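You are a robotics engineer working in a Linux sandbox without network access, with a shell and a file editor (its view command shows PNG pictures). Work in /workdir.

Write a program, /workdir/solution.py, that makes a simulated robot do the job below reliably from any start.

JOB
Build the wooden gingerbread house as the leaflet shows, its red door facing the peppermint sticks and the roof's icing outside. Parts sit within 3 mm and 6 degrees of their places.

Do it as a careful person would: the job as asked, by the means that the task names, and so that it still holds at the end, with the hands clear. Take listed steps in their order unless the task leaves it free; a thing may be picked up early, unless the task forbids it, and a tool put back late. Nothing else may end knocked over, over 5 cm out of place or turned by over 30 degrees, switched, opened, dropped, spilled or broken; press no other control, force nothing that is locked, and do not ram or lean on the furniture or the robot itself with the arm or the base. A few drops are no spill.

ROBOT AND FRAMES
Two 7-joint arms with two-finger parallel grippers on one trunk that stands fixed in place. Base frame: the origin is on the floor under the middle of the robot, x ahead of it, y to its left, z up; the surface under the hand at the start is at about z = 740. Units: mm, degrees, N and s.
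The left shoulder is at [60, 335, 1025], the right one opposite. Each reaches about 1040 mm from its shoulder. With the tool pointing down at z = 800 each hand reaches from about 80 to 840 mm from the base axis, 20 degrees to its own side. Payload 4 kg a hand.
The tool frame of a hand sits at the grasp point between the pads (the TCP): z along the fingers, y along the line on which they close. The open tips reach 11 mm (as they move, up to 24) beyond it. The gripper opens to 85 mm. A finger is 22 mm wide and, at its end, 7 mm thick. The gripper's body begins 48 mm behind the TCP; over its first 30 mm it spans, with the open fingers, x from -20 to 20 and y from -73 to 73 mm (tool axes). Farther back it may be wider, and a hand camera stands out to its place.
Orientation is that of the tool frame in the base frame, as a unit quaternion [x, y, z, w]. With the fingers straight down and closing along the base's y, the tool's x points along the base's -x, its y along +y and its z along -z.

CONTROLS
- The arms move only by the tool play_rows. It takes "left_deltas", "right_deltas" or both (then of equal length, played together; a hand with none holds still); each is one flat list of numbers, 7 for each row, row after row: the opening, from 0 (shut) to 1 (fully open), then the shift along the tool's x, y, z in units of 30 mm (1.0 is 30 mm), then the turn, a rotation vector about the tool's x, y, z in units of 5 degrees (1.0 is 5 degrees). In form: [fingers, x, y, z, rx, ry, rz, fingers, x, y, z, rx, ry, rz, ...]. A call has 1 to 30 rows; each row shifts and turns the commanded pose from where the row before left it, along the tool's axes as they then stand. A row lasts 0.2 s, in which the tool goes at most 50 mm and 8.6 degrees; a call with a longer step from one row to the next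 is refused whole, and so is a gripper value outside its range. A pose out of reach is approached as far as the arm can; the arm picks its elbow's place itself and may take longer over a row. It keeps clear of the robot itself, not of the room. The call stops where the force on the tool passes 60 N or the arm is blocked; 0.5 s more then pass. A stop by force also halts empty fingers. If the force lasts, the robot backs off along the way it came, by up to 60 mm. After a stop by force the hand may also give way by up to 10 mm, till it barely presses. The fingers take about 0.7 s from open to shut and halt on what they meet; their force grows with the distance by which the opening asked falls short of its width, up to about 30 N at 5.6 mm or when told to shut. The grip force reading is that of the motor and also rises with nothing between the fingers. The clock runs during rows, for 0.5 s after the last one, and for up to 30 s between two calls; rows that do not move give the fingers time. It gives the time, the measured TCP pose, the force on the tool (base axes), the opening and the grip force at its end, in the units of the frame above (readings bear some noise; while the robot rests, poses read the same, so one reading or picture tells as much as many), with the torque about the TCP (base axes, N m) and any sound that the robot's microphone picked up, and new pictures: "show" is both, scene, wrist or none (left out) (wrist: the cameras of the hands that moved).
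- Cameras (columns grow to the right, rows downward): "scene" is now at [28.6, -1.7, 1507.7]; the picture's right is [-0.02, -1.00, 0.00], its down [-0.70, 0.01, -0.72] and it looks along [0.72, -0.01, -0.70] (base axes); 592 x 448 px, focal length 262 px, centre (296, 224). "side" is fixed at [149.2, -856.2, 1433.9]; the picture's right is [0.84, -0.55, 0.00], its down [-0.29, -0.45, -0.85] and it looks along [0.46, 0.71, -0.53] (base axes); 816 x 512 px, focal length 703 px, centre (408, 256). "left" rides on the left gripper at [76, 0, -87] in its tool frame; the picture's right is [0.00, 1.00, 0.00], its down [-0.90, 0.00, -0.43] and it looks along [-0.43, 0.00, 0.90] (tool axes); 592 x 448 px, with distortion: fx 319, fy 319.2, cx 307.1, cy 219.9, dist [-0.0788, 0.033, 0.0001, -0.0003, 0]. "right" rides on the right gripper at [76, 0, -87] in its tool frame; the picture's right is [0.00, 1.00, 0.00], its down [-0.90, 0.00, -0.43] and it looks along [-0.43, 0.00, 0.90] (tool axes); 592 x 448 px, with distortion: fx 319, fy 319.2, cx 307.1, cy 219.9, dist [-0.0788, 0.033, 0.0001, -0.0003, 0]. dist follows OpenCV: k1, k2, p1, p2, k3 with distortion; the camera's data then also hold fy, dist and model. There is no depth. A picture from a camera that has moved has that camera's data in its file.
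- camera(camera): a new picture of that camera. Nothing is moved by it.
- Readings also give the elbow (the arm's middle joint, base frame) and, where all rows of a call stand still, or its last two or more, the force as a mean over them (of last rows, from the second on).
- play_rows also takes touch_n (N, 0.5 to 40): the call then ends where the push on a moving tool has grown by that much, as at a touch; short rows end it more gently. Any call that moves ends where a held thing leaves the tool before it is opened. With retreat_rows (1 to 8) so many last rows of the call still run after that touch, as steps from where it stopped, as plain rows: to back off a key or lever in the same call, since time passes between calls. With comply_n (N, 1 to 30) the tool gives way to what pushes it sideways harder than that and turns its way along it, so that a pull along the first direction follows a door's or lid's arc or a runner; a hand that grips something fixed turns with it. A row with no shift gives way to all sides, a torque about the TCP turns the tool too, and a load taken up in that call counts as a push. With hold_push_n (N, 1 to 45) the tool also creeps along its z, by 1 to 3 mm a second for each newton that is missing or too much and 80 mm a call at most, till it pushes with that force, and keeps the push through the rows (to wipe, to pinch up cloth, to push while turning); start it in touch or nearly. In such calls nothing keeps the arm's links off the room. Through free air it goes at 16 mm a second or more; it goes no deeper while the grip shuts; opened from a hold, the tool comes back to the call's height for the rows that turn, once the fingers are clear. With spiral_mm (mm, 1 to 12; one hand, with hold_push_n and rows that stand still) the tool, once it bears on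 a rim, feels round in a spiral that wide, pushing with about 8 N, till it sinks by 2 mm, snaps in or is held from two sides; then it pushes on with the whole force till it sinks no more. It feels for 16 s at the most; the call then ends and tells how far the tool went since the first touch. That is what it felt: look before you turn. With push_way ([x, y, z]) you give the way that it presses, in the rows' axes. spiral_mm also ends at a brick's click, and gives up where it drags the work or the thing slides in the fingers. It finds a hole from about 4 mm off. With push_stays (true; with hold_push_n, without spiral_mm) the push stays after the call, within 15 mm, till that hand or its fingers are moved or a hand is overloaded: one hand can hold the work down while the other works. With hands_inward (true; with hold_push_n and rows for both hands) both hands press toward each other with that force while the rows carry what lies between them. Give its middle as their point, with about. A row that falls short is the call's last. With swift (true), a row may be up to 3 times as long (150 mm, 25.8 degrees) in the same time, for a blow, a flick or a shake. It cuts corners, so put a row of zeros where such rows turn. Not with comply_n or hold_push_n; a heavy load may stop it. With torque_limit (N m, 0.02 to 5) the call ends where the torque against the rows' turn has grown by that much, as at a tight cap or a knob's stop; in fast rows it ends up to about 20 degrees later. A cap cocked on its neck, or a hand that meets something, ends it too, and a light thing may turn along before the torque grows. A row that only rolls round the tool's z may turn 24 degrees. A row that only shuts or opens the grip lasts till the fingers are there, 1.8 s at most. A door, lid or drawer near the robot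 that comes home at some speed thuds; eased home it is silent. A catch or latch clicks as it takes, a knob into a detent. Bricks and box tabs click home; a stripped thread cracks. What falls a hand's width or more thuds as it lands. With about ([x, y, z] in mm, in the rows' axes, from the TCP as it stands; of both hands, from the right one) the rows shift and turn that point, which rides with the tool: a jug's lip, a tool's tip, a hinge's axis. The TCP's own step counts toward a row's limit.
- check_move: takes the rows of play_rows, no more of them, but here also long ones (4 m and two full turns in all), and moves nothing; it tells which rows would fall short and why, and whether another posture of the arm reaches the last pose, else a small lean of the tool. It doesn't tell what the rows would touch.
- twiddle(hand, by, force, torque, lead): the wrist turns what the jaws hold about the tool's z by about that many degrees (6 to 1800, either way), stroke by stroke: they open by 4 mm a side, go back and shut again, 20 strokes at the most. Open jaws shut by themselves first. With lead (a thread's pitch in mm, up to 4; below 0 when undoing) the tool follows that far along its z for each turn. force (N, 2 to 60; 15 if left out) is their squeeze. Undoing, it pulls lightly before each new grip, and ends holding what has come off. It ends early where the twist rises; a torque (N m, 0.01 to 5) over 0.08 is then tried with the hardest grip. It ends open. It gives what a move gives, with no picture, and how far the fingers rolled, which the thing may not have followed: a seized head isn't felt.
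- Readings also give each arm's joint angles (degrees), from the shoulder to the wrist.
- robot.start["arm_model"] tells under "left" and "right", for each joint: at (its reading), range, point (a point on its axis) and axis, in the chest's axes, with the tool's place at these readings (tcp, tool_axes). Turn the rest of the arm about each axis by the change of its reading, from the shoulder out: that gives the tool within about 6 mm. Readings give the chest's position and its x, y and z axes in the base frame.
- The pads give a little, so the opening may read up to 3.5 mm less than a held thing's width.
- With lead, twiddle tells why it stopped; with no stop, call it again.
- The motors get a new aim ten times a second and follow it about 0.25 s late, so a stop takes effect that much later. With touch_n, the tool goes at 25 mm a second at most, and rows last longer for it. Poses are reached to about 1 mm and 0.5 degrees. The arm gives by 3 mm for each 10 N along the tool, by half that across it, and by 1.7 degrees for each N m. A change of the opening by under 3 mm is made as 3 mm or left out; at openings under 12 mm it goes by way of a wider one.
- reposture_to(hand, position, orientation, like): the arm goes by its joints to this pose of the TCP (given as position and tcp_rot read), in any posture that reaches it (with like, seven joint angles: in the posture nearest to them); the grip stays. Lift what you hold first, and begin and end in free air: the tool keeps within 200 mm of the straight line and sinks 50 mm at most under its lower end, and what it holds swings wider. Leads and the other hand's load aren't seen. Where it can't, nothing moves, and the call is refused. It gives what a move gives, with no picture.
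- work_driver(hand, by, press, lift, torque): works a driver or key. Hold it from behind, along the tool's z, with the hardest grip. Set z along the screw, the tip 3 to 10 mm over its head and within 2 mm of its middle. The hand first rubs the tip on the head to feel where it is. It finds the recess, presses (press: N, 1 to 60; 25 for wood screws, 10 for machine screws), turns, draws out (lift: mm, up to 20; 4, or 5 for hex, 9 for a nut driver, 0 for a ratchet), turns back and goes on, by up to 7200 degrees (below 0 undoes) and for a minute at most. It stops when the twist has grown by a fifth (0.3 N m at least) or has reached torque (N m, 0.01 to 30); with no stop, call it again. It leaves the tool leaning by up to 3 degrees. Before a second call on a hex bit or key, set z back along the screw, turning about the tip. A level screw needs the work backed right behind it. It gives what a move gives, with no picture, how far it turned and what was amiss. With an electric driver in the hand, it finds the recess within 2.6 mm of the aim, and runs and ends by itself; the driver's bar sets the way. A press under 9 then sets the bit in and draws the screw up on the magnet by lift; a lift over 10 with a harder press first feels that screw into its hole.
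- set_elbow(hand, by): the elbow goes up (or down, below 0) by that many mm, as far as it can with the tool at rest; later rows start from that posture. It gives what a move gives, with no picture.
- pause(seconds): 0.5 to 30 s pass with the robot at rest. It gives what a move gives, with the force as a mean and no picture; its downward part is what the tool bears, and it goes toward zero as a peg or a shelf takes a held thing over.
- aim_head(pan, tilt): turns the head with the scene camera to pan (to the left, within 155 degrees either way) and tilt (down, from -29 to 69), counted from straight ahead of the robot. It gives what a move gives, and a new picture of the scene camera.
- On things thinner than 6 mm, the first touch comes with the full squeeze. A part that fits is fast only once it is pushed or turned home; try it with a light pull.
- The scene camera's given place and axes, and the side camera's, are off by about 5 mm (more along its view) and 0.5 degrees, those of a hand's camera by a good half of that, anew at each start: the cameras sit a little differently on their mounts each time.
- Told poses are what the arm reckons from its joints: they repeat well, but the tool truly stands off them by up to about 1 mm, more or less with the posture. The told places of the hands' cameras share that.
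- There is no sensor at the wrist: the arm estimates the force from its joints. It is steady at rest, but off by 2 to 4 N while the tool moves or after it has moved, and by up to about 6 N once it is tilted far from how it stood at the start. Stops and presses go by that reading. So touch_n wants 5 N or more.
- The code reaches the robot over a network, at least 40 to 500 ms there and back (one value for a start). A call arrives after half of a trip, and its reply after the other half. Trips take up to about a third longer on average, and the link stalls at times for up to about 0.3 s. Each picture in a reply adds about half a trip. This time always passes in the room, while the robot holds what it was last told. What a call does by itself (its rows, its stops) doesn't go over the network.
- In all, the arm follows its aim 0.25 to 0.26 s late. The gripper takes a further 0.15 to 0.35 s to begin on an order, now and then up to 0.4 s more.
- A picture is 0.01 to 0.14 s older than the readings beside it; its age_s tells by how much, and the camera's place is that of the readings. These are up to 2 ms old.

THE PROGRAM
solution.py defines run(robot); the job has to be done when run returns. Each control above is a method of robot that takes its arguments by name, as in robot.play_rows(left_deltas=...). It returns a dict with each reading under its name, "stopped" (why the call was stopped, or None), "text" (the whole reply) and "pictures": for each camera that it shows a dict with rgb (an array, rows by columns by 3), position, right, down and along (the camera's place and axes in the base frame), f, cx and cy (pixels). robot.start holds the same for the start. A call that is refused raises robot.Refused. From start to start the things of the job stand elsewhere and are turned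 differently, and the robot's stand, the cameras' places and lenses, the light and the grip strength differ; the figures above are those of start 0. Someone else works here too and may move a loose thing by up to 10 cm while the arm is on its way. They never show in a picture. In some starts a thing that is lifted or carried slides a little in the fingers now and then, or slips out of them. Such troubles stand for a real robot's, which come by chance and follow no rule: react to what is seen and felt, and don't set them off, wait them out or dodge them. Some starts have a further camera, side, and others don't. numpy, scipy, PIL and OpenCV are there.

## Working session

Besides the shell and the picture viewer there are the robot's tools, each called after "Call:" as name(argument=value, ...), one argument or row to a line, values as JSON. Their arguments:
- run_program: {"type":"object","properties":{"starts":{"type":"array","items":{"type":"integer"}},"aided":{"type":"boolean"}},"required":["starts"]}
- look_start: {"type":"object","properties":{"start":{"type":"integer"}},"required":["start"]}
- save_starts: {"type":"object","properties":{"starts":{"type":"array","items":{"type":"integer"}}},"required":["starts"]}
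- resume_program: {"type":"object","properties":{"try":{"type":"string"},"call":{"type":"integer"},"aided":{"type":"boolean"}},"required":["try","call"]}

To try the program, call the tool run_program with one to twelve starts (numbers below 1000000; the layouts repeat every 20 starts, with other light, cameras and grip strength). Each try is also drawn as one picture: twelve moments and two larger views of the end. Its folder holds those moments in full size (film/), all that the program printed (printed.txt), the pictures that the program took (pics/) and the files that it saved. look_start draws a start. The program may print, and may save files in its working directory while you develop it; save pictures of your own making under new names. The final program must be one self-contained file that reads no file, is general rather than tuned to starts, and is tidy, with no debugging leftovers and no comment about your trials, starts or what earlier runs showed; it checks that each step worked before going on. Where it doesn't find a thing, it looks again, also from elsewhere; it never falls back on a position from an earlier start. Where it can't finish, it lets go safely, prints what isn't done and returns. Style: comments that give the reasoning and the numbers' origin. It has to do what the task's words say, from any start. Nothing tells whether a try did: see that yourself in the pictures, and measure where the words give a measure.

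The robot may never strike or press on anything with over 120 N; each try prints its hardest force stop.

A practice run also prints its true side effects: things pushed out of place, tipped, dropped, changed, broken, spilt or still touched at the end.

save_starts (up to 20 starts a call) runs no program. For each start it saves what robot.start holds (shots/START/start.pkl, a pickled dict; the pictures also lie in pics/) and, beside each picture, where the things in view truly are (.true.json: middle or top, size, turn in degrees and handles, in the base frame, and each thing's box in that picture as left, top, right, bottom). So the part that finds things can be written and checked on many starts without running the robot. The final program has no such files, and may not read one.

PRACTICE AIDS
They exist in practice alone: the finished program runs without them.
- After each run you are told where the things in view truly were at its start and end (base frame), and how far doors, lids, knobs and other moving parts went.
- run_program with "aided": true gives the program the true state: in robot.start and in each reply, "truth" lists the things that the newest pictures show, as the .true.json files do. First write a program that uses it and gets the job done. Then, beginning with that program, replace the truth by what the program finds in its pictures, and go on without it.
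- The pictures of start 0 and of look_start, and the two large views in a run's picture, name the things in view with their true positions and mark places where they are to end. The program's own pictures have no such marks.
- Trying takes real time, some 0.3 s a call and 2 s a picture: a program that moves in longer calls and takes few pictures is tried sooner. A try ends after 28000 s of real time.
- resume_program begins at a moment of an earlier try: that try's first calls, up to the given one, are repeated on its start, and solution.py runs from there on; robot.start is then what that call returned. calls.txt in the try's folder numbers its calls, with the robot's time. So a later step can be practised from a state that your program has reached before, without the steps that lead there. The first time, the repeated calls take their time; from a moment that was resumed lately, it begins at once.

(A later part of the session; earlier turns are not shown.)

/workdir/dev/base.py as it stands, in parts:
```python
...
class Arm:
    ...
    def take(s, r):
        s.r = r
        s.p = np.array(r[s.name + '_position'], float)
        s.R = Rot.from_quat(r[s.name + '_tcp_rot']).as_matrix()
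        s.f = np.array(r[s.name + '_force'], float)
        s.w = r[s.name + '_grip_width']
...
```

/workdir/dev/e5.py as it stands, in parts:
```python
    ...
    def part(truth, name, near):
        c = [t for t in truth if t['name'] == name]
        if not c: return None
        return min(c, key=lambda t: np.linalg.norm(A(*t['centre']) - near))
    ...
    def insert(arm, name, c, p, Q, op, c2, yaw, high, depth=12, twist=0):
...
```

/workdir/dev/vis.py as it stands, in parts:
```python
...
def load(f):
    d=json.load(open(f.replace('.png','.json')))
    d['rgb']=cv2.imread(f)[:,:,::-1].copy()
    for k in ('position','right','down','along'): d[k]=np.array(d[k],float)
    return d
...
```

View /workdir/v/a.png

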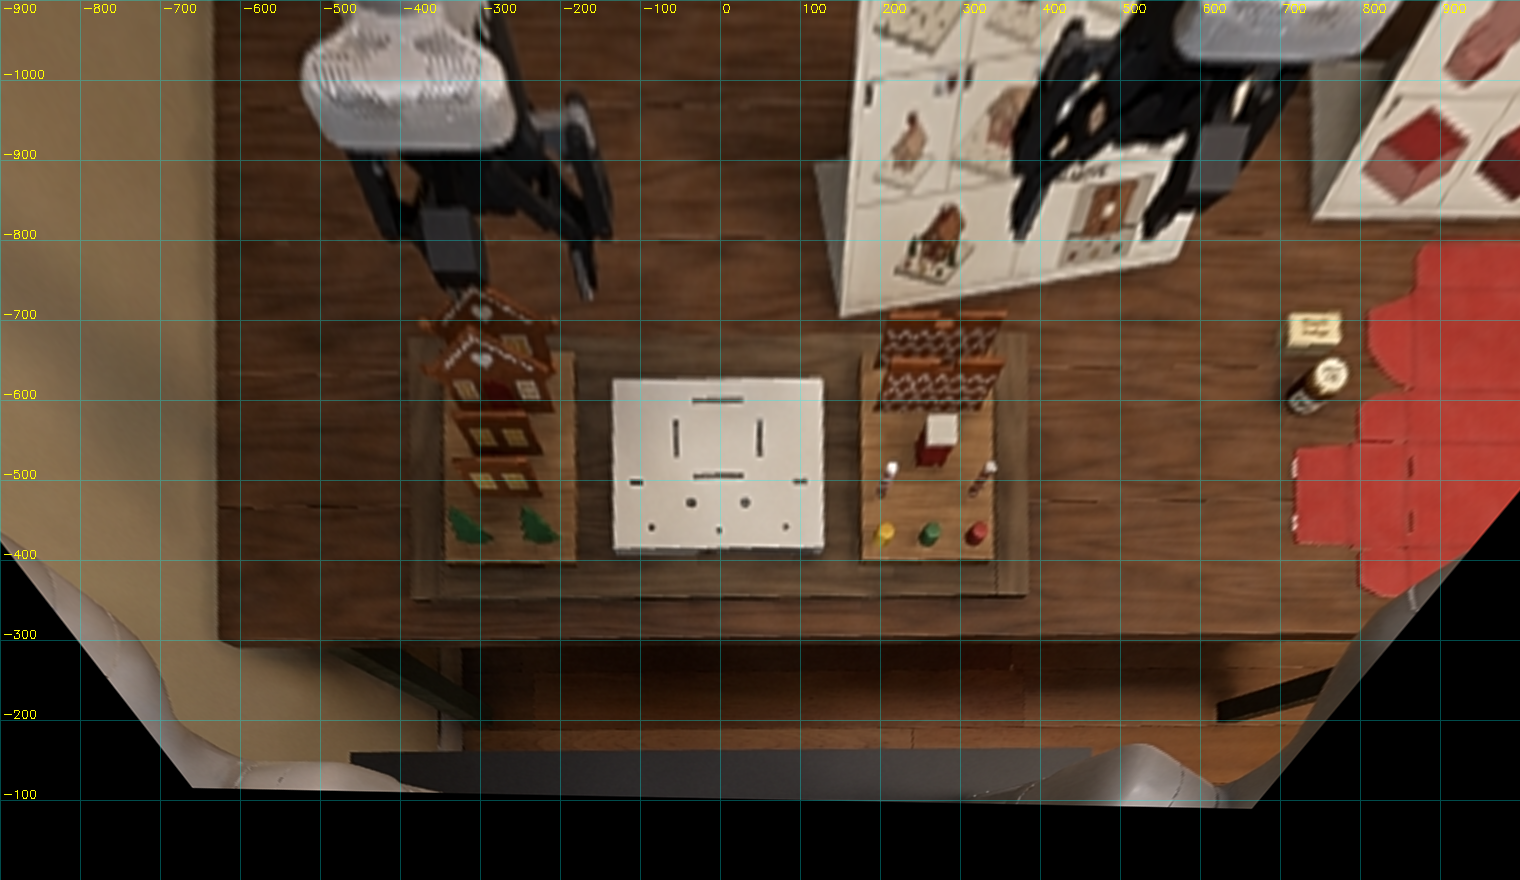

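View /workdir/v/b.png

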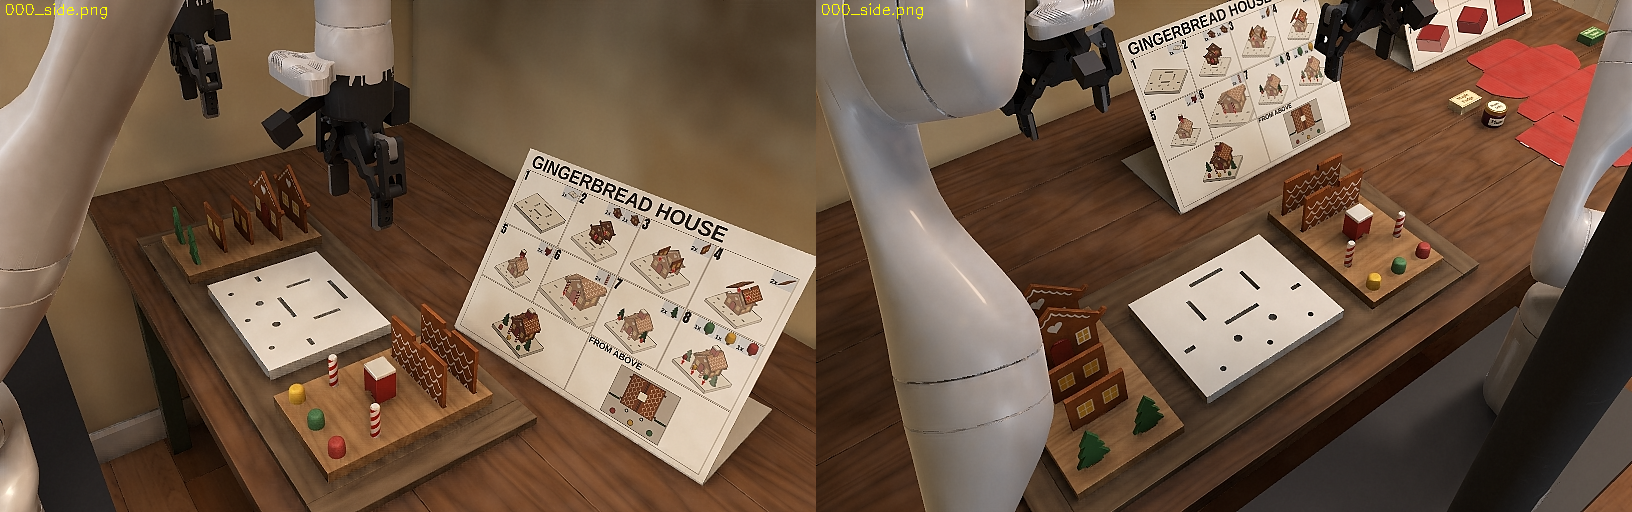

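```bash
mkdir -p /workdir/src; cd /workdir; cat > src/a_geom.py <<'E'
import functools
import itertools

import cv2
import numpy as np
from scipy.optimize import least_squares
from scipy.spatial import ConvexHull
from scipy.spatial.transform import Rotation

# ---------------------------------------------------------------- poses
# A pose is a 4 x 4 matrix; lengths are in mm and angles in degrees.


def vec(*values):
    return np.array(values, float)


def unit(v):
    return v / np.maximum(np.linalg.norm(v, axis=-1, keepdims=True), 1e-9)


def pose(position=(0, 0, 0), rotation=None):
    T = np.eye(4)
    T[:3, 3] = position
    if rotation is not None:
        T[:3, :3] = rotation
    return T


def shift(x=0.0, y=0.0, z=0.0):
    return pose((x, y, z))


def turn(x=0.0, y=0.0, z=0.0):
    """The turn with this rotation vector."""
    return pose(rotation=cv2.Rodrigues(np.radians(vec(x, y, z)))[0])


def step_pose(step):
    """The pose for six numbers: a shift and a rotation vector."""
    return shift(*step[:3]) @ turn(*step[3:])


def pose_step(T):
    return np.r_[T[:3, 3], Rotation.from_matrix(T[:3, :3]).as_rotvec(degrees=True)]


def inverse(T):
    return pose(-T[:3, :3].T @ T[:3, 3], T[:3, :3].T)


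def apply(T, points):
    return np.asarray(points) @ T[:3, :3].T + T[:3, 3]


def apart(A, B):
    """How far two poses are apart: mm and degrees."""
    step = pose_step(inverse(A) @ B)
    return np.linalg.norm(step[:3]), np.linalg.norm(step[3:])


UP = vec(0, 0, 1)
FINGERS_DOWN = turn(y=180)

E
cat > src/b_models.py <<'E'
# ---------------------------------------------------------------- shapes
# The kit's and the gripper's measures were taken from hand-camera pictures. A part's own frame
# has z up and its origin where the part meets the top of its holder; plates are thin along x.

# Colours as a top face shows them, for a camera that shows the snow base as 200, 200, 200.
PAINTS = dict(snow=(200, 200, 200), hole=(85, 85, 85), oak=(170, 135, 100), slot=(60, 45, 30),
              board=(90, 76, 62), table=(95, 70, 56), ginger=(145, 82, 45), icing=(215, 215, 215),
              pane=(210, 165, 65), door=(150, 40, 36), brick=(135, 42, 36), fir=(55, 110, 68),
              red=(175, 62, 62), yellow=(200, 170, 55), green=(70, 130, 88), stripe=(170, 55, 55),
              hand=(45, 45, 50))
PAINT = {name: number for number, name in enumerate(PAINTS)}
COLOURS = np.array(list(PAINTS.values()), np.float32)
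TAB = 12.0      # every tab, peg and tenon goes this deep into its holder
PLATE = 6.0     # thickness of the plates
TEXELS = 4      # per mm, of the painted faces


def along(corners, spacing):
    """Points about `spacing` apart along pairs of corners, and the direction at each."""
    points, ways = [], []
    for a, b in corners:
        count = max(1, int(round(np.linalg.norm(b - a) / spacing)))
        points.append(a + np.outer((np.arange(count) + 0.5) / count, b - a))
        ways.append(np.tile(unit(b - a), (count, 1)))
    return np.vstack(points), np.vstack(ways)


def ring(points):
    return list(zip(points, np.roll(points, -1, 0)))


class Solid:
    """A convex piece, stretched between polygons that have equally many corners."""

    def __init__(self, paint, *polygons):
        polygons = [np.array(p, float) for p in polygons]
        self.paint = PAINT[paint]
        self.corners = np.vstack(polygons)
        self.planes = np.unique(ConvexHull(self.corners).equations.round(5), axis=0)
        self.lines = [line for p in polygons for line in ring(p)]
        self.lines += [line for a, b in zip(polygons, polygons[1:]) for line in zip(a, b)]


def prism(paint, outline, low=-PLATE / 2, high=PLATE / 2):
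    """An outline in y and z, drawn out along x."""
    return Solid(paint, *([(x, y, z) for y, z in outline] for x in (low, high)))


def rectangle(left, right, low, high):
    return np.array([(left, low), (right, low), (right, high), (left, high)], float)


def box(paint, x, y, z):
    return prism(paint, rectangle(*y, *z), *x)


def circle(x, y, radius, sides=16):
    a = np.linspace(0, 2 * np.pi, sides, endpoint=False)
    return np.c_[x + radius * np.cos(a), y + radius * np.sin(a)]


def turned(paint, *levels, sides=16):
    """A round piece about z, from (radius, height) pairs."""
    return Solid(paint, *(np.c_[circle(0, 0, r, sides), np.full(sides, z)] for r, z in levels))


def mirrored(outline):
    return np.array(outline, float) * (-1, 1)


def stroke(line, width):
    """The outline of a line of icing."""
    across = unit(np.gradient(line, axis=0))[:, ::-1] * (-width / 2, width / 2)
    return np.vstack([line + across, (line - across)[::-1]])


class Print:
    """Polygons painted on the face where coordinate `axis` equals `level`."""

    def __init__(self, axis, level, *figures):
        self.axis, self.level = axis, level
        self.others = [k for k in range(3) if k != axis]
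        corners = np.vstack([polygon for _, polygon in figures])
        self.low = corners.min(0) - 1
        size = ((corners.max(0) + 1 - self.low) * TEXELS).astype(int)
        self.texture = np.full(size[::-1], -1, np.int16)
        self.lines = []
        for paint, polygon in figures:
            fine = np.round((polygon - self.low) * TEXELS * 16).astype(np.int32)
            cv2.fillPoly(self.texture, [fine], PAINT[paint], shift=4)
            self.lines += ring(np.insert(np.array(polygon, float), axis, level, 1))

    def paint_over(self, points, paints):
        texel = np.round((points[:, self.others] - self.low) * TEXELS).astype(int)
        on = np.flatnonzero((abs(points[:, self.axis] - self.level) < 0.02) & (texel >= 0).all(1)
                            & (texel < self.texture.shape[::-1]).all(1))
        found = self.texture[texel[on, 1], texel[on, 0]]
        paints[on[found >= 0]] = found[found >= 0]


class Shape:
    """Convex solids with prints on them."""

    def __init__(self, solids, prints=(), spacing=1.5):
        self.solids, self.prints, self.spacing = solids, prints, spacing
        self.corners = np.vstack([s.corners for s in solids])
        self.low, self.high = self.corners.min(0), self.corners.max(0)
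        self.middle = (self.low + self.high) / 2
        self.radius = np.linalg.norm(self.corners - self.middle, axis=1).max()

    @functools.cached_property
    def edges(self):
        return along([line for piece in (*self.solids, *self.prints) for line in piece.lines], self.spacing)


def tab(width, paint='ginger'):
    """A plate's tab; its end is chamfered by 1 mm."""
    levels = ((1, -TAB), (0, 1 - TAB), (0, 0))
    return Solid(paint, *(np.c_[rectangle(c - PLATE / 2, PLATE / 2 - c, c - width / 2, width / 2 - c), np.full(4, z)]
                          for c, z in levels))


def windows(near, far, low, high):
    """Two windows, one on each side: a white frame with four yellow panes."""
    figures = []
    y, z = (near + far) / 2, (low + high) / 2
    for side in (1, -1):
        figures.append(('icing', rectangle(near, far, low, high) * (side, 1)))
        for ys, zs in itertools.product(((near + 2, y - 0.6), (y + 0.6, far - 2)), ((low + 2, z - 0.6), (z + 0.6, high - 2))):
            figures.append(('pane', rectangle(*ys, *zs) * (side, 1)))
    return figures


# The roof rests on the gables' slopes, with its lower edge in the corner of their hooks.
HOOK = vec(65.5, 65.0)
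APEX = 118.0
SLOPE = np.degrees(np.arctan2(APEX - HOOK[1], HOOK[0]))


def gable(with_door):
    hook = [(57, 49.5), (76.5, 66), (72.6, 70.5), (57, 57.3)]
    solids = [tab(60), prism('ginger', rectangle(-57, 57, 0, 57.3)), prism('ginger', hook), prism('ginger', mirrored(hook)),
              prism('ginger', [(-57, 57.3), (57, 57.3), HOOK, (0, APEX), HOOK * (-1, 1)])]
    if with_door:
        arch = [(15 * np.cos(a), 39 + 15 * np.sin(a)) for a in np.linspace(0, np.pi, 9)]
        solids.append(prism('door', [(-15, 0), (15, 0), *arch], -6, -3))
        return Shape(solids, [Print(0, -3, *windows(24.5, 46, 24, 51))])
    return Shape(solids, [Print(0, x, *windows(9, 37, 25, 52)) for x in (-3, 3)])


def wall():
    return Shape([tab(44), prism('ginger', rectangle(-41, 41, 0, 66))],
                 [Print(0, x, *windows(7.5, 29.5, 20, 47)) for x in (-3, 3)])


def tree():
    tiers = ((23, 6, 11, 28), (18, 28, 7, 48), (13, 48, 0.2, 71))
    return Shape([tab(16), prism('fir', rectangle(-12, 12, 0, 6))]
                 + [prism('fir', [(-a, low), (a, low), (b, high), (-b, high)]) for a, low, b, high in tiers])


ROOF_LENGTH = 83.0


def roof():
    top = ROOF_LENGTH - TAB
    y = np.linspace(-60, 60, 61)
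    icing = [('icing', stroke(np.c_[y, top - 16 * (row + 1) - 11 * abs(np.sin(np.pi * (y + 10 * row) / 20))], 2.2))
             for row in range(4)]
    return Shape([box('ginger', (-3, 3), (-62.5, 62.5), (-TAB, top - 11)),
                  box('ginger', (-3, 3), (-62.5, -10), (top - 11, top)), box('ginger', (-3, 3), (10, 62.5), (top - 11, top)),
                  box('ginger', (3, 8), (-41, 41), (top - 47, top - 39))], [Print(0, -3, *icing)])


def chimney():
    half = [(0, 17), (16.5, 4.5), (16.5, 47), (0, 47)]
    return Shape([prism('brick', half, -15.5, 15.5), prism('brick', mirrored(half), -15.5, 15.5),
                  box('brick', (-7, 7), (-8.25, 8.25), (-TAB, 17)), box('icing', (-15.5, 15.5), (-16.5, 16.5), (47, 52))], spacing=1)


def stick():
    return Shape([turned('icing', (5, -TAB), (6, 1 - TAB), (6, 48))], spacing=1)


def gumdrop(colour):
    return Shape([turned(colour, (3, -11.5), (4, -10.5), (4, 0)), turned(colour, (11, 0), (10, 15), (8, 19.5), (4, 21))], spacing=1)


def slot(x, y, length_x, length_y):
    return rectangle(x - length_x / 2, x + length_x / 2, y - length_y / 2, y + length_y / 2)


def snow_base():
    holes = [slot(75, 0, 6.6, 60.8), slot(-15, 0, 6.6, 60.8), circle(-80, 0, 4.4)]
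    for side in (1, -1):
        holes += [slot(30, 50 * side, 44.6, 6.6), slot(-22, 98 * side, 6.6, 16.8),
                  circle(-47, 32 * side, 6.4), circle(-76, 80 * side, 4.4)]
    return Shape([box('snow', (-100, 100), (-125, 125), (-20, 0))], [Print(2, 0, *(('hole', h) for h in holes))], 2)


def slotted_block(holes):
    return Shape([box('oak', (-125, 125), (-78, 78), (-18, 0))], [Print(2, 0, *(('slot', h) for h in holes))], 2)


def link(a, b, thickness, width):
    """A bar of the finger linkage from joint a to joint b (y, z in the tool's frame)."""
    way = unit(b - a) * thickness / 2
    across = way[::-1] * (-1, 1)
    return [a - way + across, a - way - across, b + way - across, b + way + across], width / 2


def finger_tip(opening):
    """How far the tips reach beyond the TCP: each finger swings on a link of 57.5 mm."""
    return np.sqrt(57.5 ** 2 - (opening / 2 - 5.7) ** 2) - 33.3


@functools.lru_cache(maxsize=None)
def gripper(opening):
    """The hand in the tool's frame; the first two solids are the pads."""
    y, tip = opening / 2, finger_tip(opening)
    knuckle = vec(y + 7.5, tip - 44.5)
    heel = knuckle + (18, -6.5)
    crank = vec(30.6, -83.8)
    swing = np.radians(46) * (1 - opening / 85)
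    crank_end = crank + 31.8 * vec(np.cos(swing - 0.13), np.sin(swing - 0.13))
    pieces = [(rectangle(y, y + 6.5, tip - 37.5, tip), 11),
              (rectangle(y + 6.5, y + 10.5, tip - 37.5, tip - 8), 8),
              ([(y + 1.5, tip - 37.5), (y + 10.5, tip - 30), heel + (6, 3), heel + (3, -6), (y + 1.5, tip - 50)], 13.5),
              link(vec(13.2, -77.8), knuckle, 12, 39), link(crank_end, heel, 12, 27), link(crank, crank_end, 14, 27)]
    solids = [prism('hand', np.array(outline, float) * (side, 1), -half, half) for outline, half in pieces for side in (1, -1)]
    solids += [box('hand', (-16, 16), (-24, 24), (-100, -49)), box('hand', (-30, 30), (-38, 38), (-100, -75)),
               turned('hand', (39, -135), (39, -97), sides=10), turned('hand', (48, -340), (48, -135), sides=10),
               box('hand', (-57, -33), (-15, 15), (-122, -80)), box('hand', (30, 83), (-47, 47), (-160, -133)),
               box('hand', (63, 98), (-15, 15), (-118, -88))]
    return Shape(solids, spacing=4)


class Body:
    """A shape that stands somewhere, on its own or on (or in the hand of) another body."""

    def __init__(self, name, shape, local, parent=None):
        self.name, self.shape, self.local, self.parent = name, shape, local, parent

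    @property
    def pose(self):
        return self.local if self.parent is None else self.parent.pose @ self.local

    def put(self, T, parent):
        self.parent = parent
        self.local = T if parent is None else inverse(parent.pose) @ T

    @property
    def middle(self):
        return apply(self.pose, self.shape.middle)


E
cat > src/c_vision.py <<'E'
# ---------------------------------------------------------------- seeing

class View:
    """A picture with its camera. `mount` is the correction of the camera's told pose."""

    def __init__(self, picture, mount=np.eye(4), white=(200, 200, 200)):
        axes = np.array([picture[k] for k in ('right', 'down', 'along')], float).T
        self.told = pose(picture['position'], Rotation.from_matrix(axes).as_matrix())
        self.pose = self.told @ mount
        self.focal = vec(picture['f'], picture.get('fy', picture['f']))
        self.centre = vec(picture['cx'], picture['cy']) - PIXEL_CENTRE
        self.dist = np.array(picture.get('dist', np.zeros(5)), float)
        self.raw = np.asarray(picture['rgb'], np.float32)
        self.rgb = cv2.GaussianBlur(self.raw, (0, 0), 0.6) * (200 / np.array(white, np.float32))
        self.size = np.array(self.rgb.shape[1::-1])

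    def distort(self, x, y):
        k1, k2, p1, p2, k3 = self.dist
        r2 = np.minimum(x * x + y * y, 4)
        gain = 1 + r2 * (k1 + r2 * (k2 + r2 * k3))
        return x * gain + 2 * p1 * x * y + p2 * (r2 + 2 * x * x), y * gain + p1 * (r2 + 2 * y * y) + 2 * p2 * x * y

    def project(self, points):
        local = apply(inverse(self.pose), points)
        depth = np.maximum(local[..., 2], 1e-3)
        return np.stack(self.distort(local[..., 0] / depth, local[..., 1] / depth), -1) * self.focal + self.centre

    def rays(self, pixels):
        aim = (pixels - self.centre) / self.focal
        flat = aim.copy()
        for _ in range(6):
            flat += aim - np.stack(self.distort(flat[..., 0], flat[..., 1]), -1)
        return unit(np.concatenate([flat, np.ones_like(flat[..., :1])], -1)) @ self.pose[:3, :3].T

    def shows(self, pixels, margin=2):
        return ((pixels > margin) & (pixels < self.size - 1 - margin)).all(-1)

    def sample(self, pixels, image=None):
        """The picture's values at these pixels (at most 30000 by 30000 of them)."""
        image = self.rgb if image is None else image
        grid = np.clip(pixels, -10, 5000).astype(np.float32).reshape(len(pixels), -1, 2)
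        values = cv2.remap(image, grid, None, cv2.INTER_LINEAR, borderMode=cv2.BORDER_REPLICATE)
        return values.reshape(pixels.shape[:-1] + image.shape[2:])


PIXEL_CENTRE = 0.5


def cast(view, pixels, bodies):
    """What these pixels ought to show: distance, index of the body (or -1), paint and colour."""
    rays = view.rays(pixels)
    distance = np.full(len(rays), 1e5)
    owner = np.full(len(rays), -1)
    paint = np.full(len(rays), PAINT['table'])
    upward = np.ones(len(rays))
    for index, body in enumerate(bodies):
        T, shape = body.pose, body.shape
        eye = apply(inverse(T), view.pose[:3, 3])
        to_middle = body.middle - view.pose[:3, 3]
        beyond = to_middle @ to_middle - shape.radius ** 2
        near = np.flatnonzero(rays @ to_middle > np.sqrt(beyond)) if beyond > 0 else np.arange(len(rays))
        if not len(near):
            continue
        local = rays[near] @ T[:3, :3]
        for solid in shape.solids:
            height = solid.planes[:, :3] @ eye + solid.planes[:, 3]
            facing = height > 0
            if not facing.any():
                continue
            closing = -solid.planes[:, :3] @ local.T
            entries = height[facing, None] / np.maximum(closing[facing], 1e-9)
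            enter = entries.max(0)
            leave = (height[~facing, None] / np.minimum(closing[~facing], -1e-9)).min(0)
            hit = np.flatnonzero((enter < leave) & (enter < distance[near]))
            rows = near[hit]
            distance[rows], owner[rows], paint[rows] = enter[hit], index, solid.paint
            upward[rows] = (solid.planes[facing, :3] @ T[2, :3])[entries[:, hit].argmax(0)]
        if shape.prints:
            hit = np.flatnonzero(owner[near] == index)
            paints = paint[near[hit]]
            for figure in shape.prints:
                figure.paint_over(eye + local[hit] * distance[near[hit], None], paints)
            paint[near[hit]] = paints
    # The light comes from above: upright faces show about 0.6 of a top face's brightness.
    return distance, owner, paint, COLOURS[paint] * (0.62 + 0.38 * np.maximum(upward, -0.5))[:, None]


def tint_first(contrast):
    """Plays down brightness, which shadows change, against tint, which they don't."""
    return contrast - 0.6 * contrast.mean(-1, keepdims=True)


class Edges:
    """The edges of some bodies that a view ought to show, and the like edges near them in its picture."""

    CANDIDATES = 3

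    def __init__(self, view, bodies, scene, reach):
        self.view = view
        points = np.vstack([apply(b.pose, b.shape.edges[0]) for b in bodies])
        ways = np.vstack([b.shape.edges[1] @ b.pose[:3, :3].T for b in bodies])
        pixels = view.project(points)
        tangent = view.project(points + ways) - pixels
        distance = np.linalg.norm(points - view.pose[:3, 3], axis=1)
        # Edges that point at the camera tell nothing; of the others, one point in 3 px is enough.
        speed = np.linalg.norm(tangent, axis=1)
        spacing = np.concatenate([np.full(len(b.shape.edges[0]), b.shape.spacing) for b in bodies])
        keep = view.shows(pixels, 4) & (speed * distance > 0.25 * view.focal[0])
        keep &= (np.arange(len(points)) * 0.618034) % 1 < speed * spacing / 3
        keep[keep] = cast(view, pixels[keep], scene)[0] > distance[keep] - 0.3
        points, pixels, normal = points[keep], pixels[keep], unit(tangent[keep])[:, ::-1] * (-1, 1)
        # Only clean steps count, with one colour for 1.7 px on either side.
        beside = pixels[:, None] + vec(-1.7, -0.4, 0.4, 1.7)[:, None] * normal[:, None]
        _, owner, paint, colour = cast(view, beside.reshape(-1, 2), scene)
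        colour = colour.reshape(-1, 4, 3)
        contrast = tint_first((colour[:, 2] - colour[:, 1]) / (colour[:, 2] + colour[:, 1]))
        wider = tint_first((colour[:, 3] - colour[:, 0]) / (colour[:, 3] + colour[:, 0]))
        strength = np.linalg.norm(contrast, axis=1)
        keep = (strength > 0.1) & (np.linalg.norm(wider - contrast, axis=1) < 0.5 * strength)
        keep &= (paint.reshape(-1, 4) != PAINT['hand']).all(1)
        self.points, self.pixels, self.normal = points[keep], pixels[keep], normal[keep]
        self.count = keep.sum()
        self.found = self.merit = np.zeros((0, self.CANDIDATES))
        if self.count:
            self.search(contrast[keep], reach)

    def search(self, contrast, reach):
        """Looks across each edge, `reach` px either way, for steps of the expected colour."""
        across = np.arange(-reach - 2, reach + 2.1, 0.5)
        line = self.pixels[:, None] + across[:, None] * self.normal[:, None]
        tangent = self.normal[:, None, ::-1] * (1, -1)
        profile = sum(self.view.sample(line + k * tangent) for k in (-1.2, 0, 1.2)) / 3
        before, after = profile[:, :-6], profile[:, 6:]
        strength = np.linalg.norm(contrast, axis=1, keepdims=True)
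        seen = tint_first((after - before) / (after + before + 16))
        agreeing = (seen * contrast[:, None]).sum(2) / strength
        merit = np.clip(agreeing / np.minimum(0.5 * strength, 0.15), 0, 1) * (agreeing / (np.linalg.norm(seen, axis=2) + 0.01)) ** 2
        level = (after + before).mean(1) + 16
        slope = ((profile[:, 5:-1] - profile[:, 1:-5]) * (tint_first(contrast) / level)[:, None]).sum(2)
        left, middle, right = slope[:, :-2], slope[:, 1:-1], slope[:, 2:]
        merit = np.where((middle > left) & (middle >= right) & (merit[:, 1:-1] > 0.25), merit[:, 1:-1], 0)
        place = across[4:-4] + 0.25 * (left - right) / np.minimum(left + right - 2 * middle, -1e-9)
        best = np.argsort(-merit * (1 - 0.3 * abs(across[4:-4]) / reach), axis=1)[:, :self.CANDIDATES]
        self.found, self.merit = np.take_along_axis(place, best, 1), np.take_along_axis(merit, best, 1)

    def rates(self, frame):
        """How many px each edge moves across itself per mm and degree of a step in `frame`."""
        moved = (apply(frame @ step_pose(step) @ inverse(frame), self.points) for step in np.eye(6) * 0.02)
        return np.stack([((self.view.project(p) - self.pixels) * self.normal).sum(1) / 0.02 for p in moved], 1)


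class Fit:
    """Moves a body, with what rides on it, till its edges lie on those in the pictures.

    `doubt` is how far off it may be (mm and degrees, along and about the axes of `frame`).
    Afterwards `match` is the share of its edges that were found within a pixel, `count` their
    number, `step` the move and `information` the inverse covariance that the pictures alone give.
    """

    NOISE = 1.0     # px; about three times the scatter, as neighbours on an edge err alike

    def __init__(self, body, views, scene, doubt, frame=None, riders=(), reaches=(6, 3)):
        start = body.pose
        frame = start if frame is None else frame
        prior = np.diag(1 / np.array(doubt, float) ** 2)
        self.step, self.match, self.count, self.information = np.zeros(6), 0.0, 0, np.zeros((6, 6))
        for reach in reaches:
            self.edges = [Edges(view, [body, *riders], scene, reach) for view in views]
            self.count = sum(e.count for e in self.edges)
            if self.count < 8:
                self.match = 0.0
                break
            rates = np.vstack([e.rates(frame @ step_pose(self.step)) for e in self.edges])
            found = np.vstack([e.found for e in self.edges])
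            merit = np.vstack([e.merit for e in self.edges])
            self.step = self.step + self.solve(rates, found, merit, prior, reach)
            body.put(frame @ step_pose(self.step) @ inverse(frame) @ start, body.parent)

    def solve(self, rates, found, merit, prior, reach):
        """Weighted least squares, in which each edge's pull narrows on its nearest candidate."""
        change = np.zeros(6)
        for width in np.r_[np.geomspace(0.7 * reach, 0.6, 10), 0.6, 0.6]:
            miss = found - (rates @ change)[:, None]
            like = merit * np.exp(-0.5 * (miss / width) ** 2)
            share = like / (like.sum(1, keepdims=True) + 0.15)
            weight = 1 / max(self.NOISE, width) ** 2
            self.information = weight * (rates.T * share.sum(1)) @ rates
            change = np.linalg.solve(self.information + prior, weight * rates.T @ (share * found).sum(1) - prior @ self.step)
        self.match = ((merit > 0) & (abs(miss) < 1)).any(1).mean()
        return change


E
cat > dev/lib.py <<'E'
import glob,pickle,json,time
for f in sorted(glob.glob('/workdir/src/[a-y]_*.py')): exec(compile(open(f).read(),f,'exec'),globals())
np.set_printoptions(suppress=True, precision=2, linewidth=200)
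def loadpic(f):
    d=json.load(open(f.replace('.png','.json'))); d['rgb']=cv2.imread(f)[:,:,::-1].copy(); return d
def draw(view, edges=(), sc=2, gamma=0.8, crop=None):
    im=(255*(np.clip(view.raw[:,:,::-1],0,255)/255.)**gamma).astype(np.uint8)
    im=cv2.resize(im,None,fx=sc,fy=sc,interpolation=cv2.INTER_CUBIC)
    for e in edges:
        if e.view is not view: continue
        for p,f,m in zip(e.pixels,e.found,e.merit):
            ok=((m>0)&(abs(f)<1)).any()
            cv2.circle(im,tuple(np.round(((p+.5)*sc-.5)*16).astype(int)),16,(0,255,0) if ok else (255,0,255),-1,cv2.LINE_AA,4)
    if crop: im=im[crop[1]*sc:crop[3]*sc,crop[0]*sc:crop[2]*sc]
    return im
def render(view, scene):
    u,v=np.meshgrid(np.arange(view.size[0]),np.arange(view.size[1]))
    d,o,p,c=cast(view,np.c_[u.ravel(),v.ravel()].astype(float),scene)
    return c.reshape(*u.shape,3)[:,:,::-1].astype(np.uint8), o.reshape(u.shape)
def mont(ims,cols,out):
    h=max(i.shape[0] for i in ims); w=max(i.shape[1] for i in ims)
    ims=[cv2.copyMakeBorder(i,0,h-i.shape[0],0,w-i.shape[1],0) for i in ims]
    while len(ims)%cols: ims.append(np.zeros_like(ims[0]))
    cv2.imwrite(out,np.vstack([np.hstack(ims[r:r+cols]) for r in range(0,len(ims),cols)]))
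def label(im,t):
    im=np.ascontiguousarray(im); cv2.putText(im,str(t),(4,14),0,0.5,(0,255,255),1); return im
def rectify(view,T,ur,vr,res=8,grid=10,gamma=0.7):
    """plane x=0 of T, y to the right (flipped if seen from -x), z up"""
    us=np.arange(ur[0],ur[1],1/res);vs=np.arange(vr[1],vr[0],-1/res)
    U,V=np.meshgrid(us,vs)
    q=view.project(apply(T,np.stack([0*U,U,V],-1))).astype(np.float32)
    im=cv2.remap(view.raw[:,:,::-1],q,None,cv2.INTER_CUBIC)
    im=(255*(np.clip(im,0,255)/255.)**gamma).astype(np.uint8)
    if grid:
        ov=im.copy()
        for a in np.arange(np.ceil(ur[0]/grid)*grid,ur[1],grid):
            x=int(round((a-ur[0])*res)); cv2.line(ov,(x,0),(x,im.shape[0]),(255,255,0),1)
            for o in (im,ov): cv2.putText(o,str(int(a)),(x+2,12),0,0.4,(0,255,255),1)
        for a in np.arange(np.ceil(vr[0]/grid)*grid,vr[1],grid):
            y=int(round((vr[1]-a)*res)); cv2.line(ov,(0,y),(im.shape[1],y),(255,255,0),1)
            for o in (im,ov): cv2.putText(o,str(int(a)),(2,y-2),0,0.4,(0,255,255),1)
        im=cv2.addWeighted(im,0.75,ov,0.25,0)
    return im
E
cat > dev/t1.py <<'E'
exec(open('dev/lib.py').read())
log=pickle.load(open('runs/008_start1/log.pkl','rb'))
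ims=[]
for i in (0,3,5,7):
    l=log[i]; v=View(l['pic'])
    base=Body('base',snow_base(),shift(399,0,774))
    board=Body('board',Shape([box('board',(-160,160),(-380,380),(-14,0))]),shift(409,0,754))
    hands=[Body('hand',gripper(round(l[k][2])),pose(l[k][0],l[k][1])) for k in 'LR']
    scene=[base,board]+hands
    t=time.time()
    f=Fit(base,[v],scene,(5,5,5,1,1,1),reaches=(10,5,3))
    print(f.step,f.match,f.count,time.time()-t,np.sqrt(np.diag(np.linalg.inv(f.information))))
    im=draw(v,f.edges,sc=1); r,o=render(v,scene)
    im[cv2.Canny(((o>=2)*255).astype(np.uint8),10,20)>0]=(255,255,0)
    ims+=[im,r]
mont(ims,4,'v/a.png')
E
python dev/t1.py
```

```text
[ 5.21  2.7  -0.11  0.19 -0.6  -0.11] 0.9623287671232876 292 0.03463888168334961 [0.11 0.34 0.52 0.17 0.26 0.09]
[ 5.32  2.68 -0.09  0.17 -0.55 -0.12] 0.962457337883959 293 0.030462026596069336 [0.11 0.34 0.52 0.17 0.26 0.09]
[-0.05 -3.43  5.22 -0.   -0.17 -0.02] 0.8846153846153846 520 0.03948807716369629 [0.07 0.08 0.15 0.07 0.11 0.05]
[ 0.28 -3.19  5.13  0.   -0.11 -0.03] 0.9285714285714286 490 0.03947162628173828 [0.08 0.1  0.23 0.11 0.17 0.05]
```

View /workdir/v/a.png

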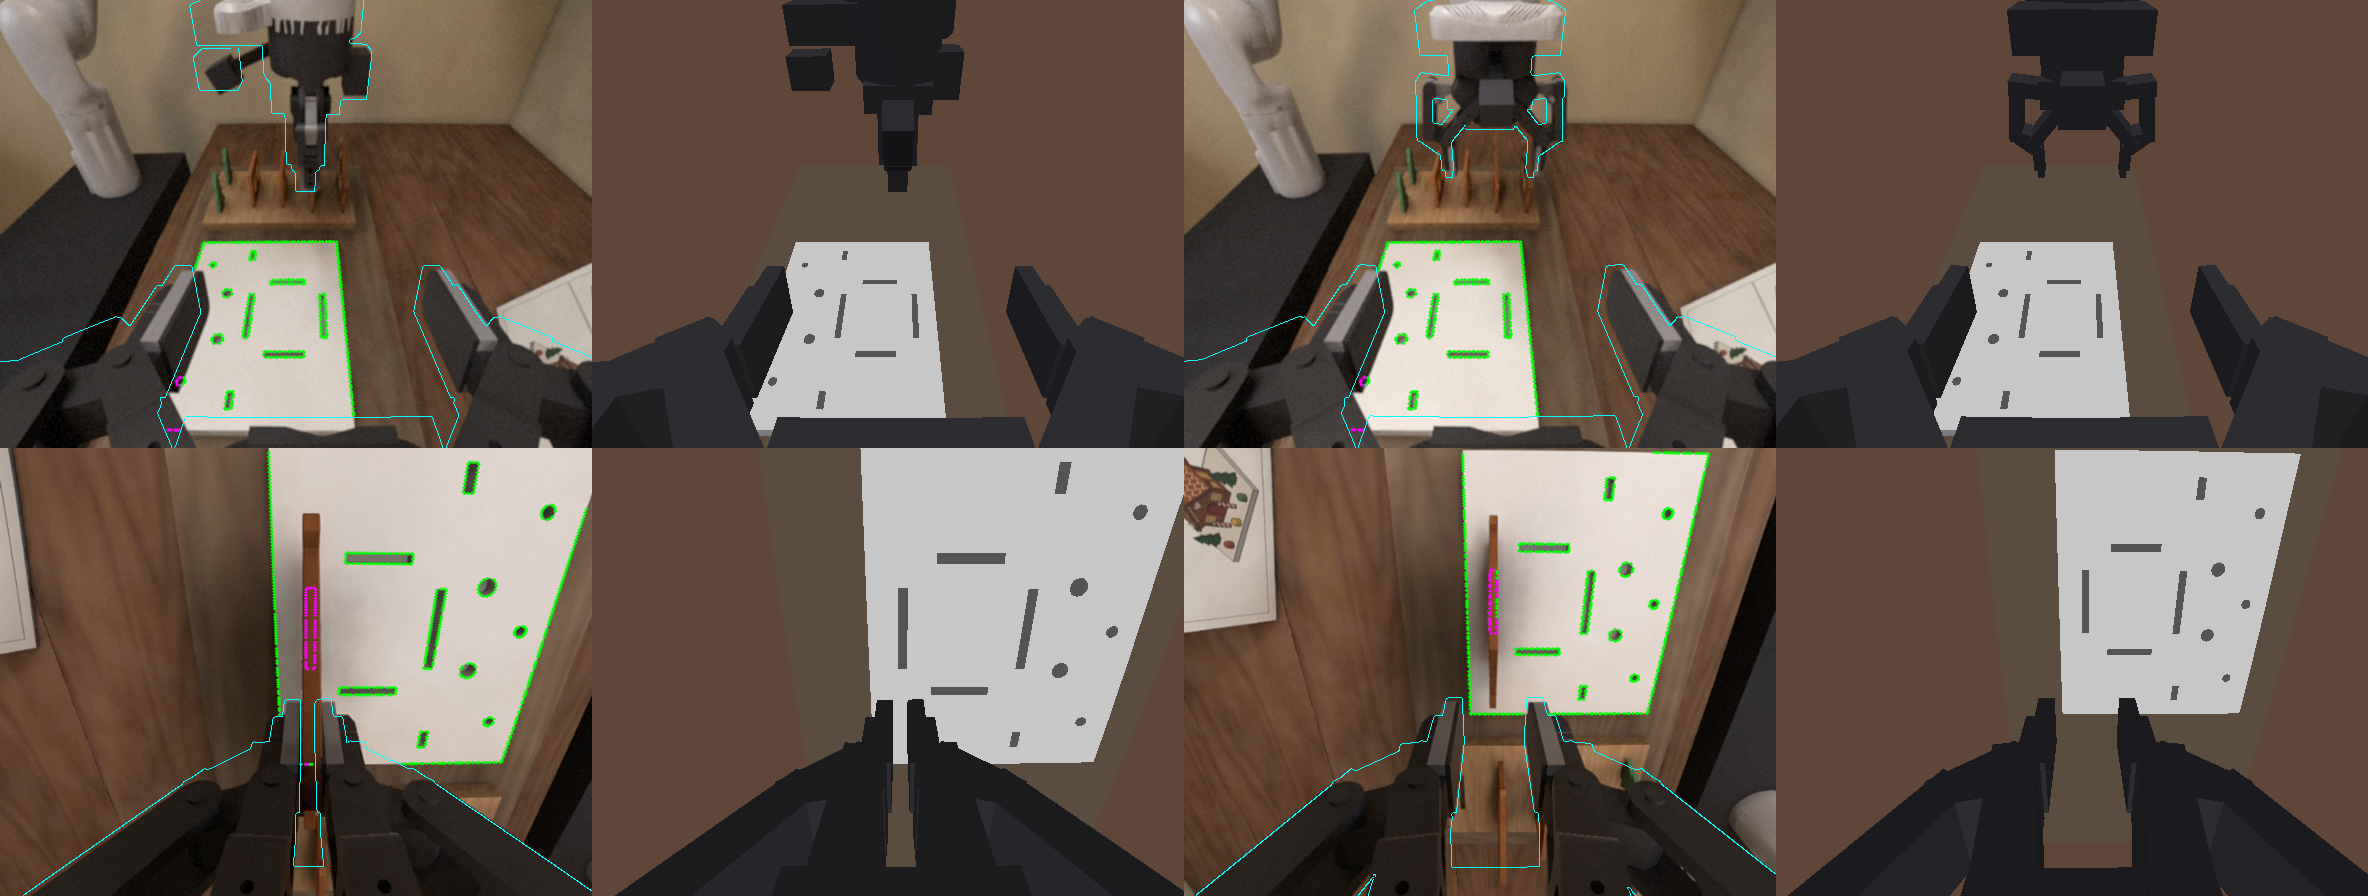

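```bash
cd /workdir; cat >> src/c_vision.py <<'E'
def sweep(view, body, riders, scene, span, turns, step):
    """Slides and turns a flat holder to where the picture is most like it; gives the likeness (-1 to 1).

    The pattern is the holder with its parts and a 25 mm rim of the board, as this view would show them.
    """
    T, shape = body.pose, body.shape
    rim = [np.linspace(low - 25, high + 25, 24) for low, high in zip(shape.low[:2], shape.high[:2])]
    pixels = view.project(apply(T, [(x, y, 0) for x in rim[0] for y in rim[1]]))
    ground = Body('ground', Shape([box('board', (-400, 400), (-400, 400), (-30, shape.low[2]))]), T)
    distance, owner, _, colour = cast(view, pixels, [ground, body, *riders])
    points = apply(inverse(T), view.pose[:3, 3] + view.rays(pixels) * distance[:, None])[owner >= 0]
    pattern = tint_first(np.log(colour[owner >= 0]))
    blur = 0.4 * step * view.focal[0] / np.linalg.norm(T[:3, 3] - view.pose[:3, 3])
    image = tint_first(np.log(cv2.GaussianBlur(view.rgb, (0, 0), blur) + 10))
    grid = np.stack(np.meshgrid(*(np.arange(0, n, 4.0) for n in view.size)), -1)
    hands = [b for b in scene if b.name == 'hand']
    free = (cast(view, grid.reshape(-1, 2), hands)[1] < 0).reshape(grid.shape[:2]).astype(np.float32)
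    offsets = np.arange(-span, span + 0.1, step)
    offsets = np.array([(x, y, 0) for x in offsets for y in offsets])
    best = -1.0
    for yaw in turns:
        at = view.project(apply(T @ turn(z=yaw), points) + offsets[:, None])
        weight = (view.shows(at) * view.sample(at / 4, free))[..., None]
        total = weight.sum(1, keepdims=True) + 1
        seen = view.sample(at, image)
        seen, expected = (c - (c * weight).sum(1, keepdims=True) / total for c in (seen, pattern))
        likeness = (weight * seen * expected).sum((1, 2)) / np.sqrt(
            (weight * seen ** 2).sum((1, 2)) * (weight * expected ** 2).sum((1, 2)) + 1e-6)
        likeness *= np.minimum(1, total[:, 0, 0] / (0.45 * len(points)))
        if likeness.max() > best:
            best = likeness.max()
            body.put(pose(offsets[likeness.argmax()]) @ T @ turn(z=yaw), None)
    return best


E
cat > src/d_kit.py <<'E'
# ---------------------------------------------------------------- the kit

TABLE_Z = 740.0     # as the task gives it; the pictures then tell the true height
BOARD = 14.0        # thickness of the pastry board
HOUSE_X = 30.0      # the middle of the house, on the base


class Part(Body):
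    """A part of the house. `seat` is its pose on its block and `place` its pose on the base."""

    def __init__(self, name, kind, shape, block, seat, place):
        super().__init__(name, shape, seat, block)
        self.kind, self.block, self.seat, self.place = kind, block, seat, place


def roof_place(side, slope=SLOPE):
    """A roof panel with the lower edge of its back in the hooks of one side (1 is the left)."""
    return (shift(HOUSE_X, side * HOOK[0], HOOK[1]) @ turn(z=-90 * side) @ turn(y=90 - slope)
            @ shift(-PLATE / 2, 0, TAB))


class Kit:
    """The base, the two slotted blocks and the parts, in the order of the leaflet's steps.

    The base's x axis points from the sticks' holes to the house, so the door looks along -x.
    """

    def __init__(self, where):
        self.base = Body('snow base', snow_base(), where)
        self.board = Body('board', Shape([box('board', (-160, 160), (-380, 380), (-BOARD, 0))]), where @ shift(10, 0, -20))
        self.table = Body('table', Shape([box('table', (-210, 600), (-1500, 630), (-40, 0))]), shift(z=-BOARD), self.board)
        left = Body('left block', slotted_block(
            [slot(x, 0, 6.6, width) for x, width in ((105, 60.8), (55, 60.8), (5, 44.8), (-45, 44.8))]
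            + [slot(-100, y, 6.6, 16.8) for y in (-40, 40)]), where @ shift(10, 250, -2))
        right = Body('right block', slotted_block(
            [slot(105, 0, 6.6, 125.8), slot(55, 0, 6.6, 125.8), slot(-5, 0, 14.8, 17.3)]
            + [circle(-45, y, 6.4) for y in (-55, 55)] + [circle(-100, y, 4.4) for y in (-55, 0, 55)]), where @ shift(10, -250, -2))
        self.blocks = dict(left=left, right=right)
        self.parts = [
            Part('window gable', 'gable', gable(False), left, shift(105), shift(75)),
            Part('door gable', 'gable', gable(True), left, shift(55), shift(-15)),
            Part('right wall', 'wall', wall(), left, shift(5), shift(HOUSE_X, -50) @ turn(z=-90)),
            Part('left wall', 'wall', wall(), left, shift(-45), shift(HOUSE_X, 50) @ turn(z=-90)),
            Part('right roof panel', 'roof', roof(), right, shift(55), roof_place(-1)),
            Part('left roof panel', 'roof', roof(), right, shift(105), roof_place(1)),
            Part('chimney', 'chimney', chimney(), right, shift(-5), shift(HOUSE_X, 0, 108.5)),
            Part('left stick', 'stick', stick(), right, shift(-45, 55), shift(-47, 32)),
            Part('right stick', 'stick', stick(), right, shift(-45, -55), shift(-47, -32)),
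            Part('left tree', 'tree', tree(), left, shift(-100, -40), shift(-22, 98)),
            Part('right tree', 'tree', tree(), left, shift(-100, 40), shift(-22, -98)),
            Part('red gumdrop', 'gumdrop', gumdrop('red'), right, shift(-100, -55), shift(-76, 80)),
            Part('yellow gumdrop', 'gumdrop', gumdrop('yellow'), right, shift(-100, 55), shift(-80, 0)),
            Part('green gumdrop', 'gumdrop', gumdrop('green'), right, shift(-100, 0), shift(-76, -80))]

    def on(self, holder):
        return [part for part in self.parts if part.parent is holder]

    @property
    def bodies(self):
        return [self.table, self.board, self.base, *self.blocks.values(), *self.parts]


E
cat > dev/t2.py <<'E'
exec(open('dev/lib.py').read())
for i in range(20):
    s=pickle.load(open(f'shots/{i}/start.pkl','rb'))
    g=[t for t in json.load(open(f'shots/{i}/pics/000_scene.true.json'))['things'] if t['name']=='window gable'][0]['centre']
    B=vec(g[0]-115,g[1]-250,774)
    v=View(s['pictures']['scene'])
    t=time.time()
    kit=Kit(shift(500,0,774))
    a=sweep(v,kit.base,[],[],300,range(-40,41,20),20)
    b=sweep(v,kit.base,[],[],24,range(-15,16,3),4)
    e=pose_step(kit.base.pose)-np.r_[B,0,0,0]
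    kit=Kit(kit.base.pose)
    out=[]
    for n,sg in (('left',1),('right',-1)):
        k=kit.blocks[n]
        c=sweep(v,k,kit.on(k),[],120,range(-30,31,10),12)
        d=sweep(v,k,kit.on(k),[],16,range(-8,9,2),4)
        out+=[round(c,2),round(d,2),(pose_step(k.pose)-np.r_[B+(10,250*sg,-2),0,0,0])[[0,1,5]]]
    print(i,round(a,2),round(b,2),e[[0,1,5]],*out,round(time.time()-t,1))
E
python dev/t2.py
```

```text
0 0.92 0.96 [1. 0. 0.] 0.67 0.71 [-3.  0.  0.] 0.71 0.74 [1. 0. 0.] 2.2
1 0.93 0.97 [1. 0. 0.] 0.73 0.75 [1. 4. 0.] 0.65 0.69 [-3. -4.  0.] 2.2
2 0.89 0.96 [1. 2. 0.] 0.76 0.75 [1. 2. 0.] 0.7 0.7 [1. 6. 0.] 2.1
3 0.86 0.96 [-1.  8.  0.] 0.67 0.72 [-5.  8.  0.] 0.44 0.53 [-5.  8.  2.] 2.0
4 0.91 0.95 [9. 4. 0.] 0.76 0.76 [5. 4. 0.] 0.59 0.71 [5. 0. 0.] 2.2
5 0.88 0.97 [3. 6. 0.] 0.69 0.72 [3. 6. 0.] 0.7 0.79 [3. 6. 0.] 2.1
6 0.82 0.96 [3. 2. 0.] 0.69 0.7 [3. 2. 0.] 0.55 0.67 [-5.  2.  0.] 2.1
7 0.89 0.96 [ 7. -4.  0.] 0.6 0.7 [3. 0. 0.] 0.56 0.66 [ 7. -8.  0.] 2.2
8 0.89 0.96 [ 3. -4.  0.] 0.75 0.75 [ 3. -4.  0.] 0.72 0.77 [ 3. -4.  0.] 2.2
9 0.9 0.95 [-1. -2.  0.] 0.72 0.75 [-5. -6.  0.] 0.72 0.73 [-1. -2.  0.] 2.2
10 0.92 0.96 [1. 4. 0.] 0.68 0.76 [-3.  8.  0.] 0.63 0.67 [-3.  4.  0.] 2.2
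11 0.91 0.96 [1. 6. 0.] 0.68 0.77 [-3. 10.  0.] 0.62 0.7 [ 1. -2.  0.] 2.1
12 0.88 0.96 [-7.  8.  0.] 0.75 0.76 [-7.  8.  0.] 0.64 0.67 [-11.  12.   0.] 1.9
13 0.89 0.95 [ 5. -8.  0.] 0.67 0.72 [ 1. -8.  0.] 0.68 0.7 [ 1. -8.  0.] 2.0
14 0.86 0.95 [-11.   2.   0.] 0.74 0.76 [-7.  2.  0.] 0.62 0.68 [-15.   6.   0.] 2.1
15 0.92 0.95 [1. 0. 0.] 0.73 0.77 [-3.  0.  0.] 0.65 0.71 [1. 0. 0.] 2.2
16 0.91 0.97 [-1. -6.  0.] 0.72 0.72 [-5. -6.  0.] 0.67 0.72 [-5. -2.  0.] 2.1
17 0.9 0.95 [9. 4. 0.] 0.74 0.75 [9. 8. 0.] 0.59 0.69 [5. 0. 0.] 2.2
18 0.92 0.97 [-5. -6.  0.] 0.75 0.77 [-5. -6.  0.] 0.78 0.81 [-5. -6.  0.] 2.0
19 0.9 0.96 [9. 4. 0.] 0.73 0.78 [1. 4. 2.] 0.61 0.67 [9. 4. 2.] 2.1
```

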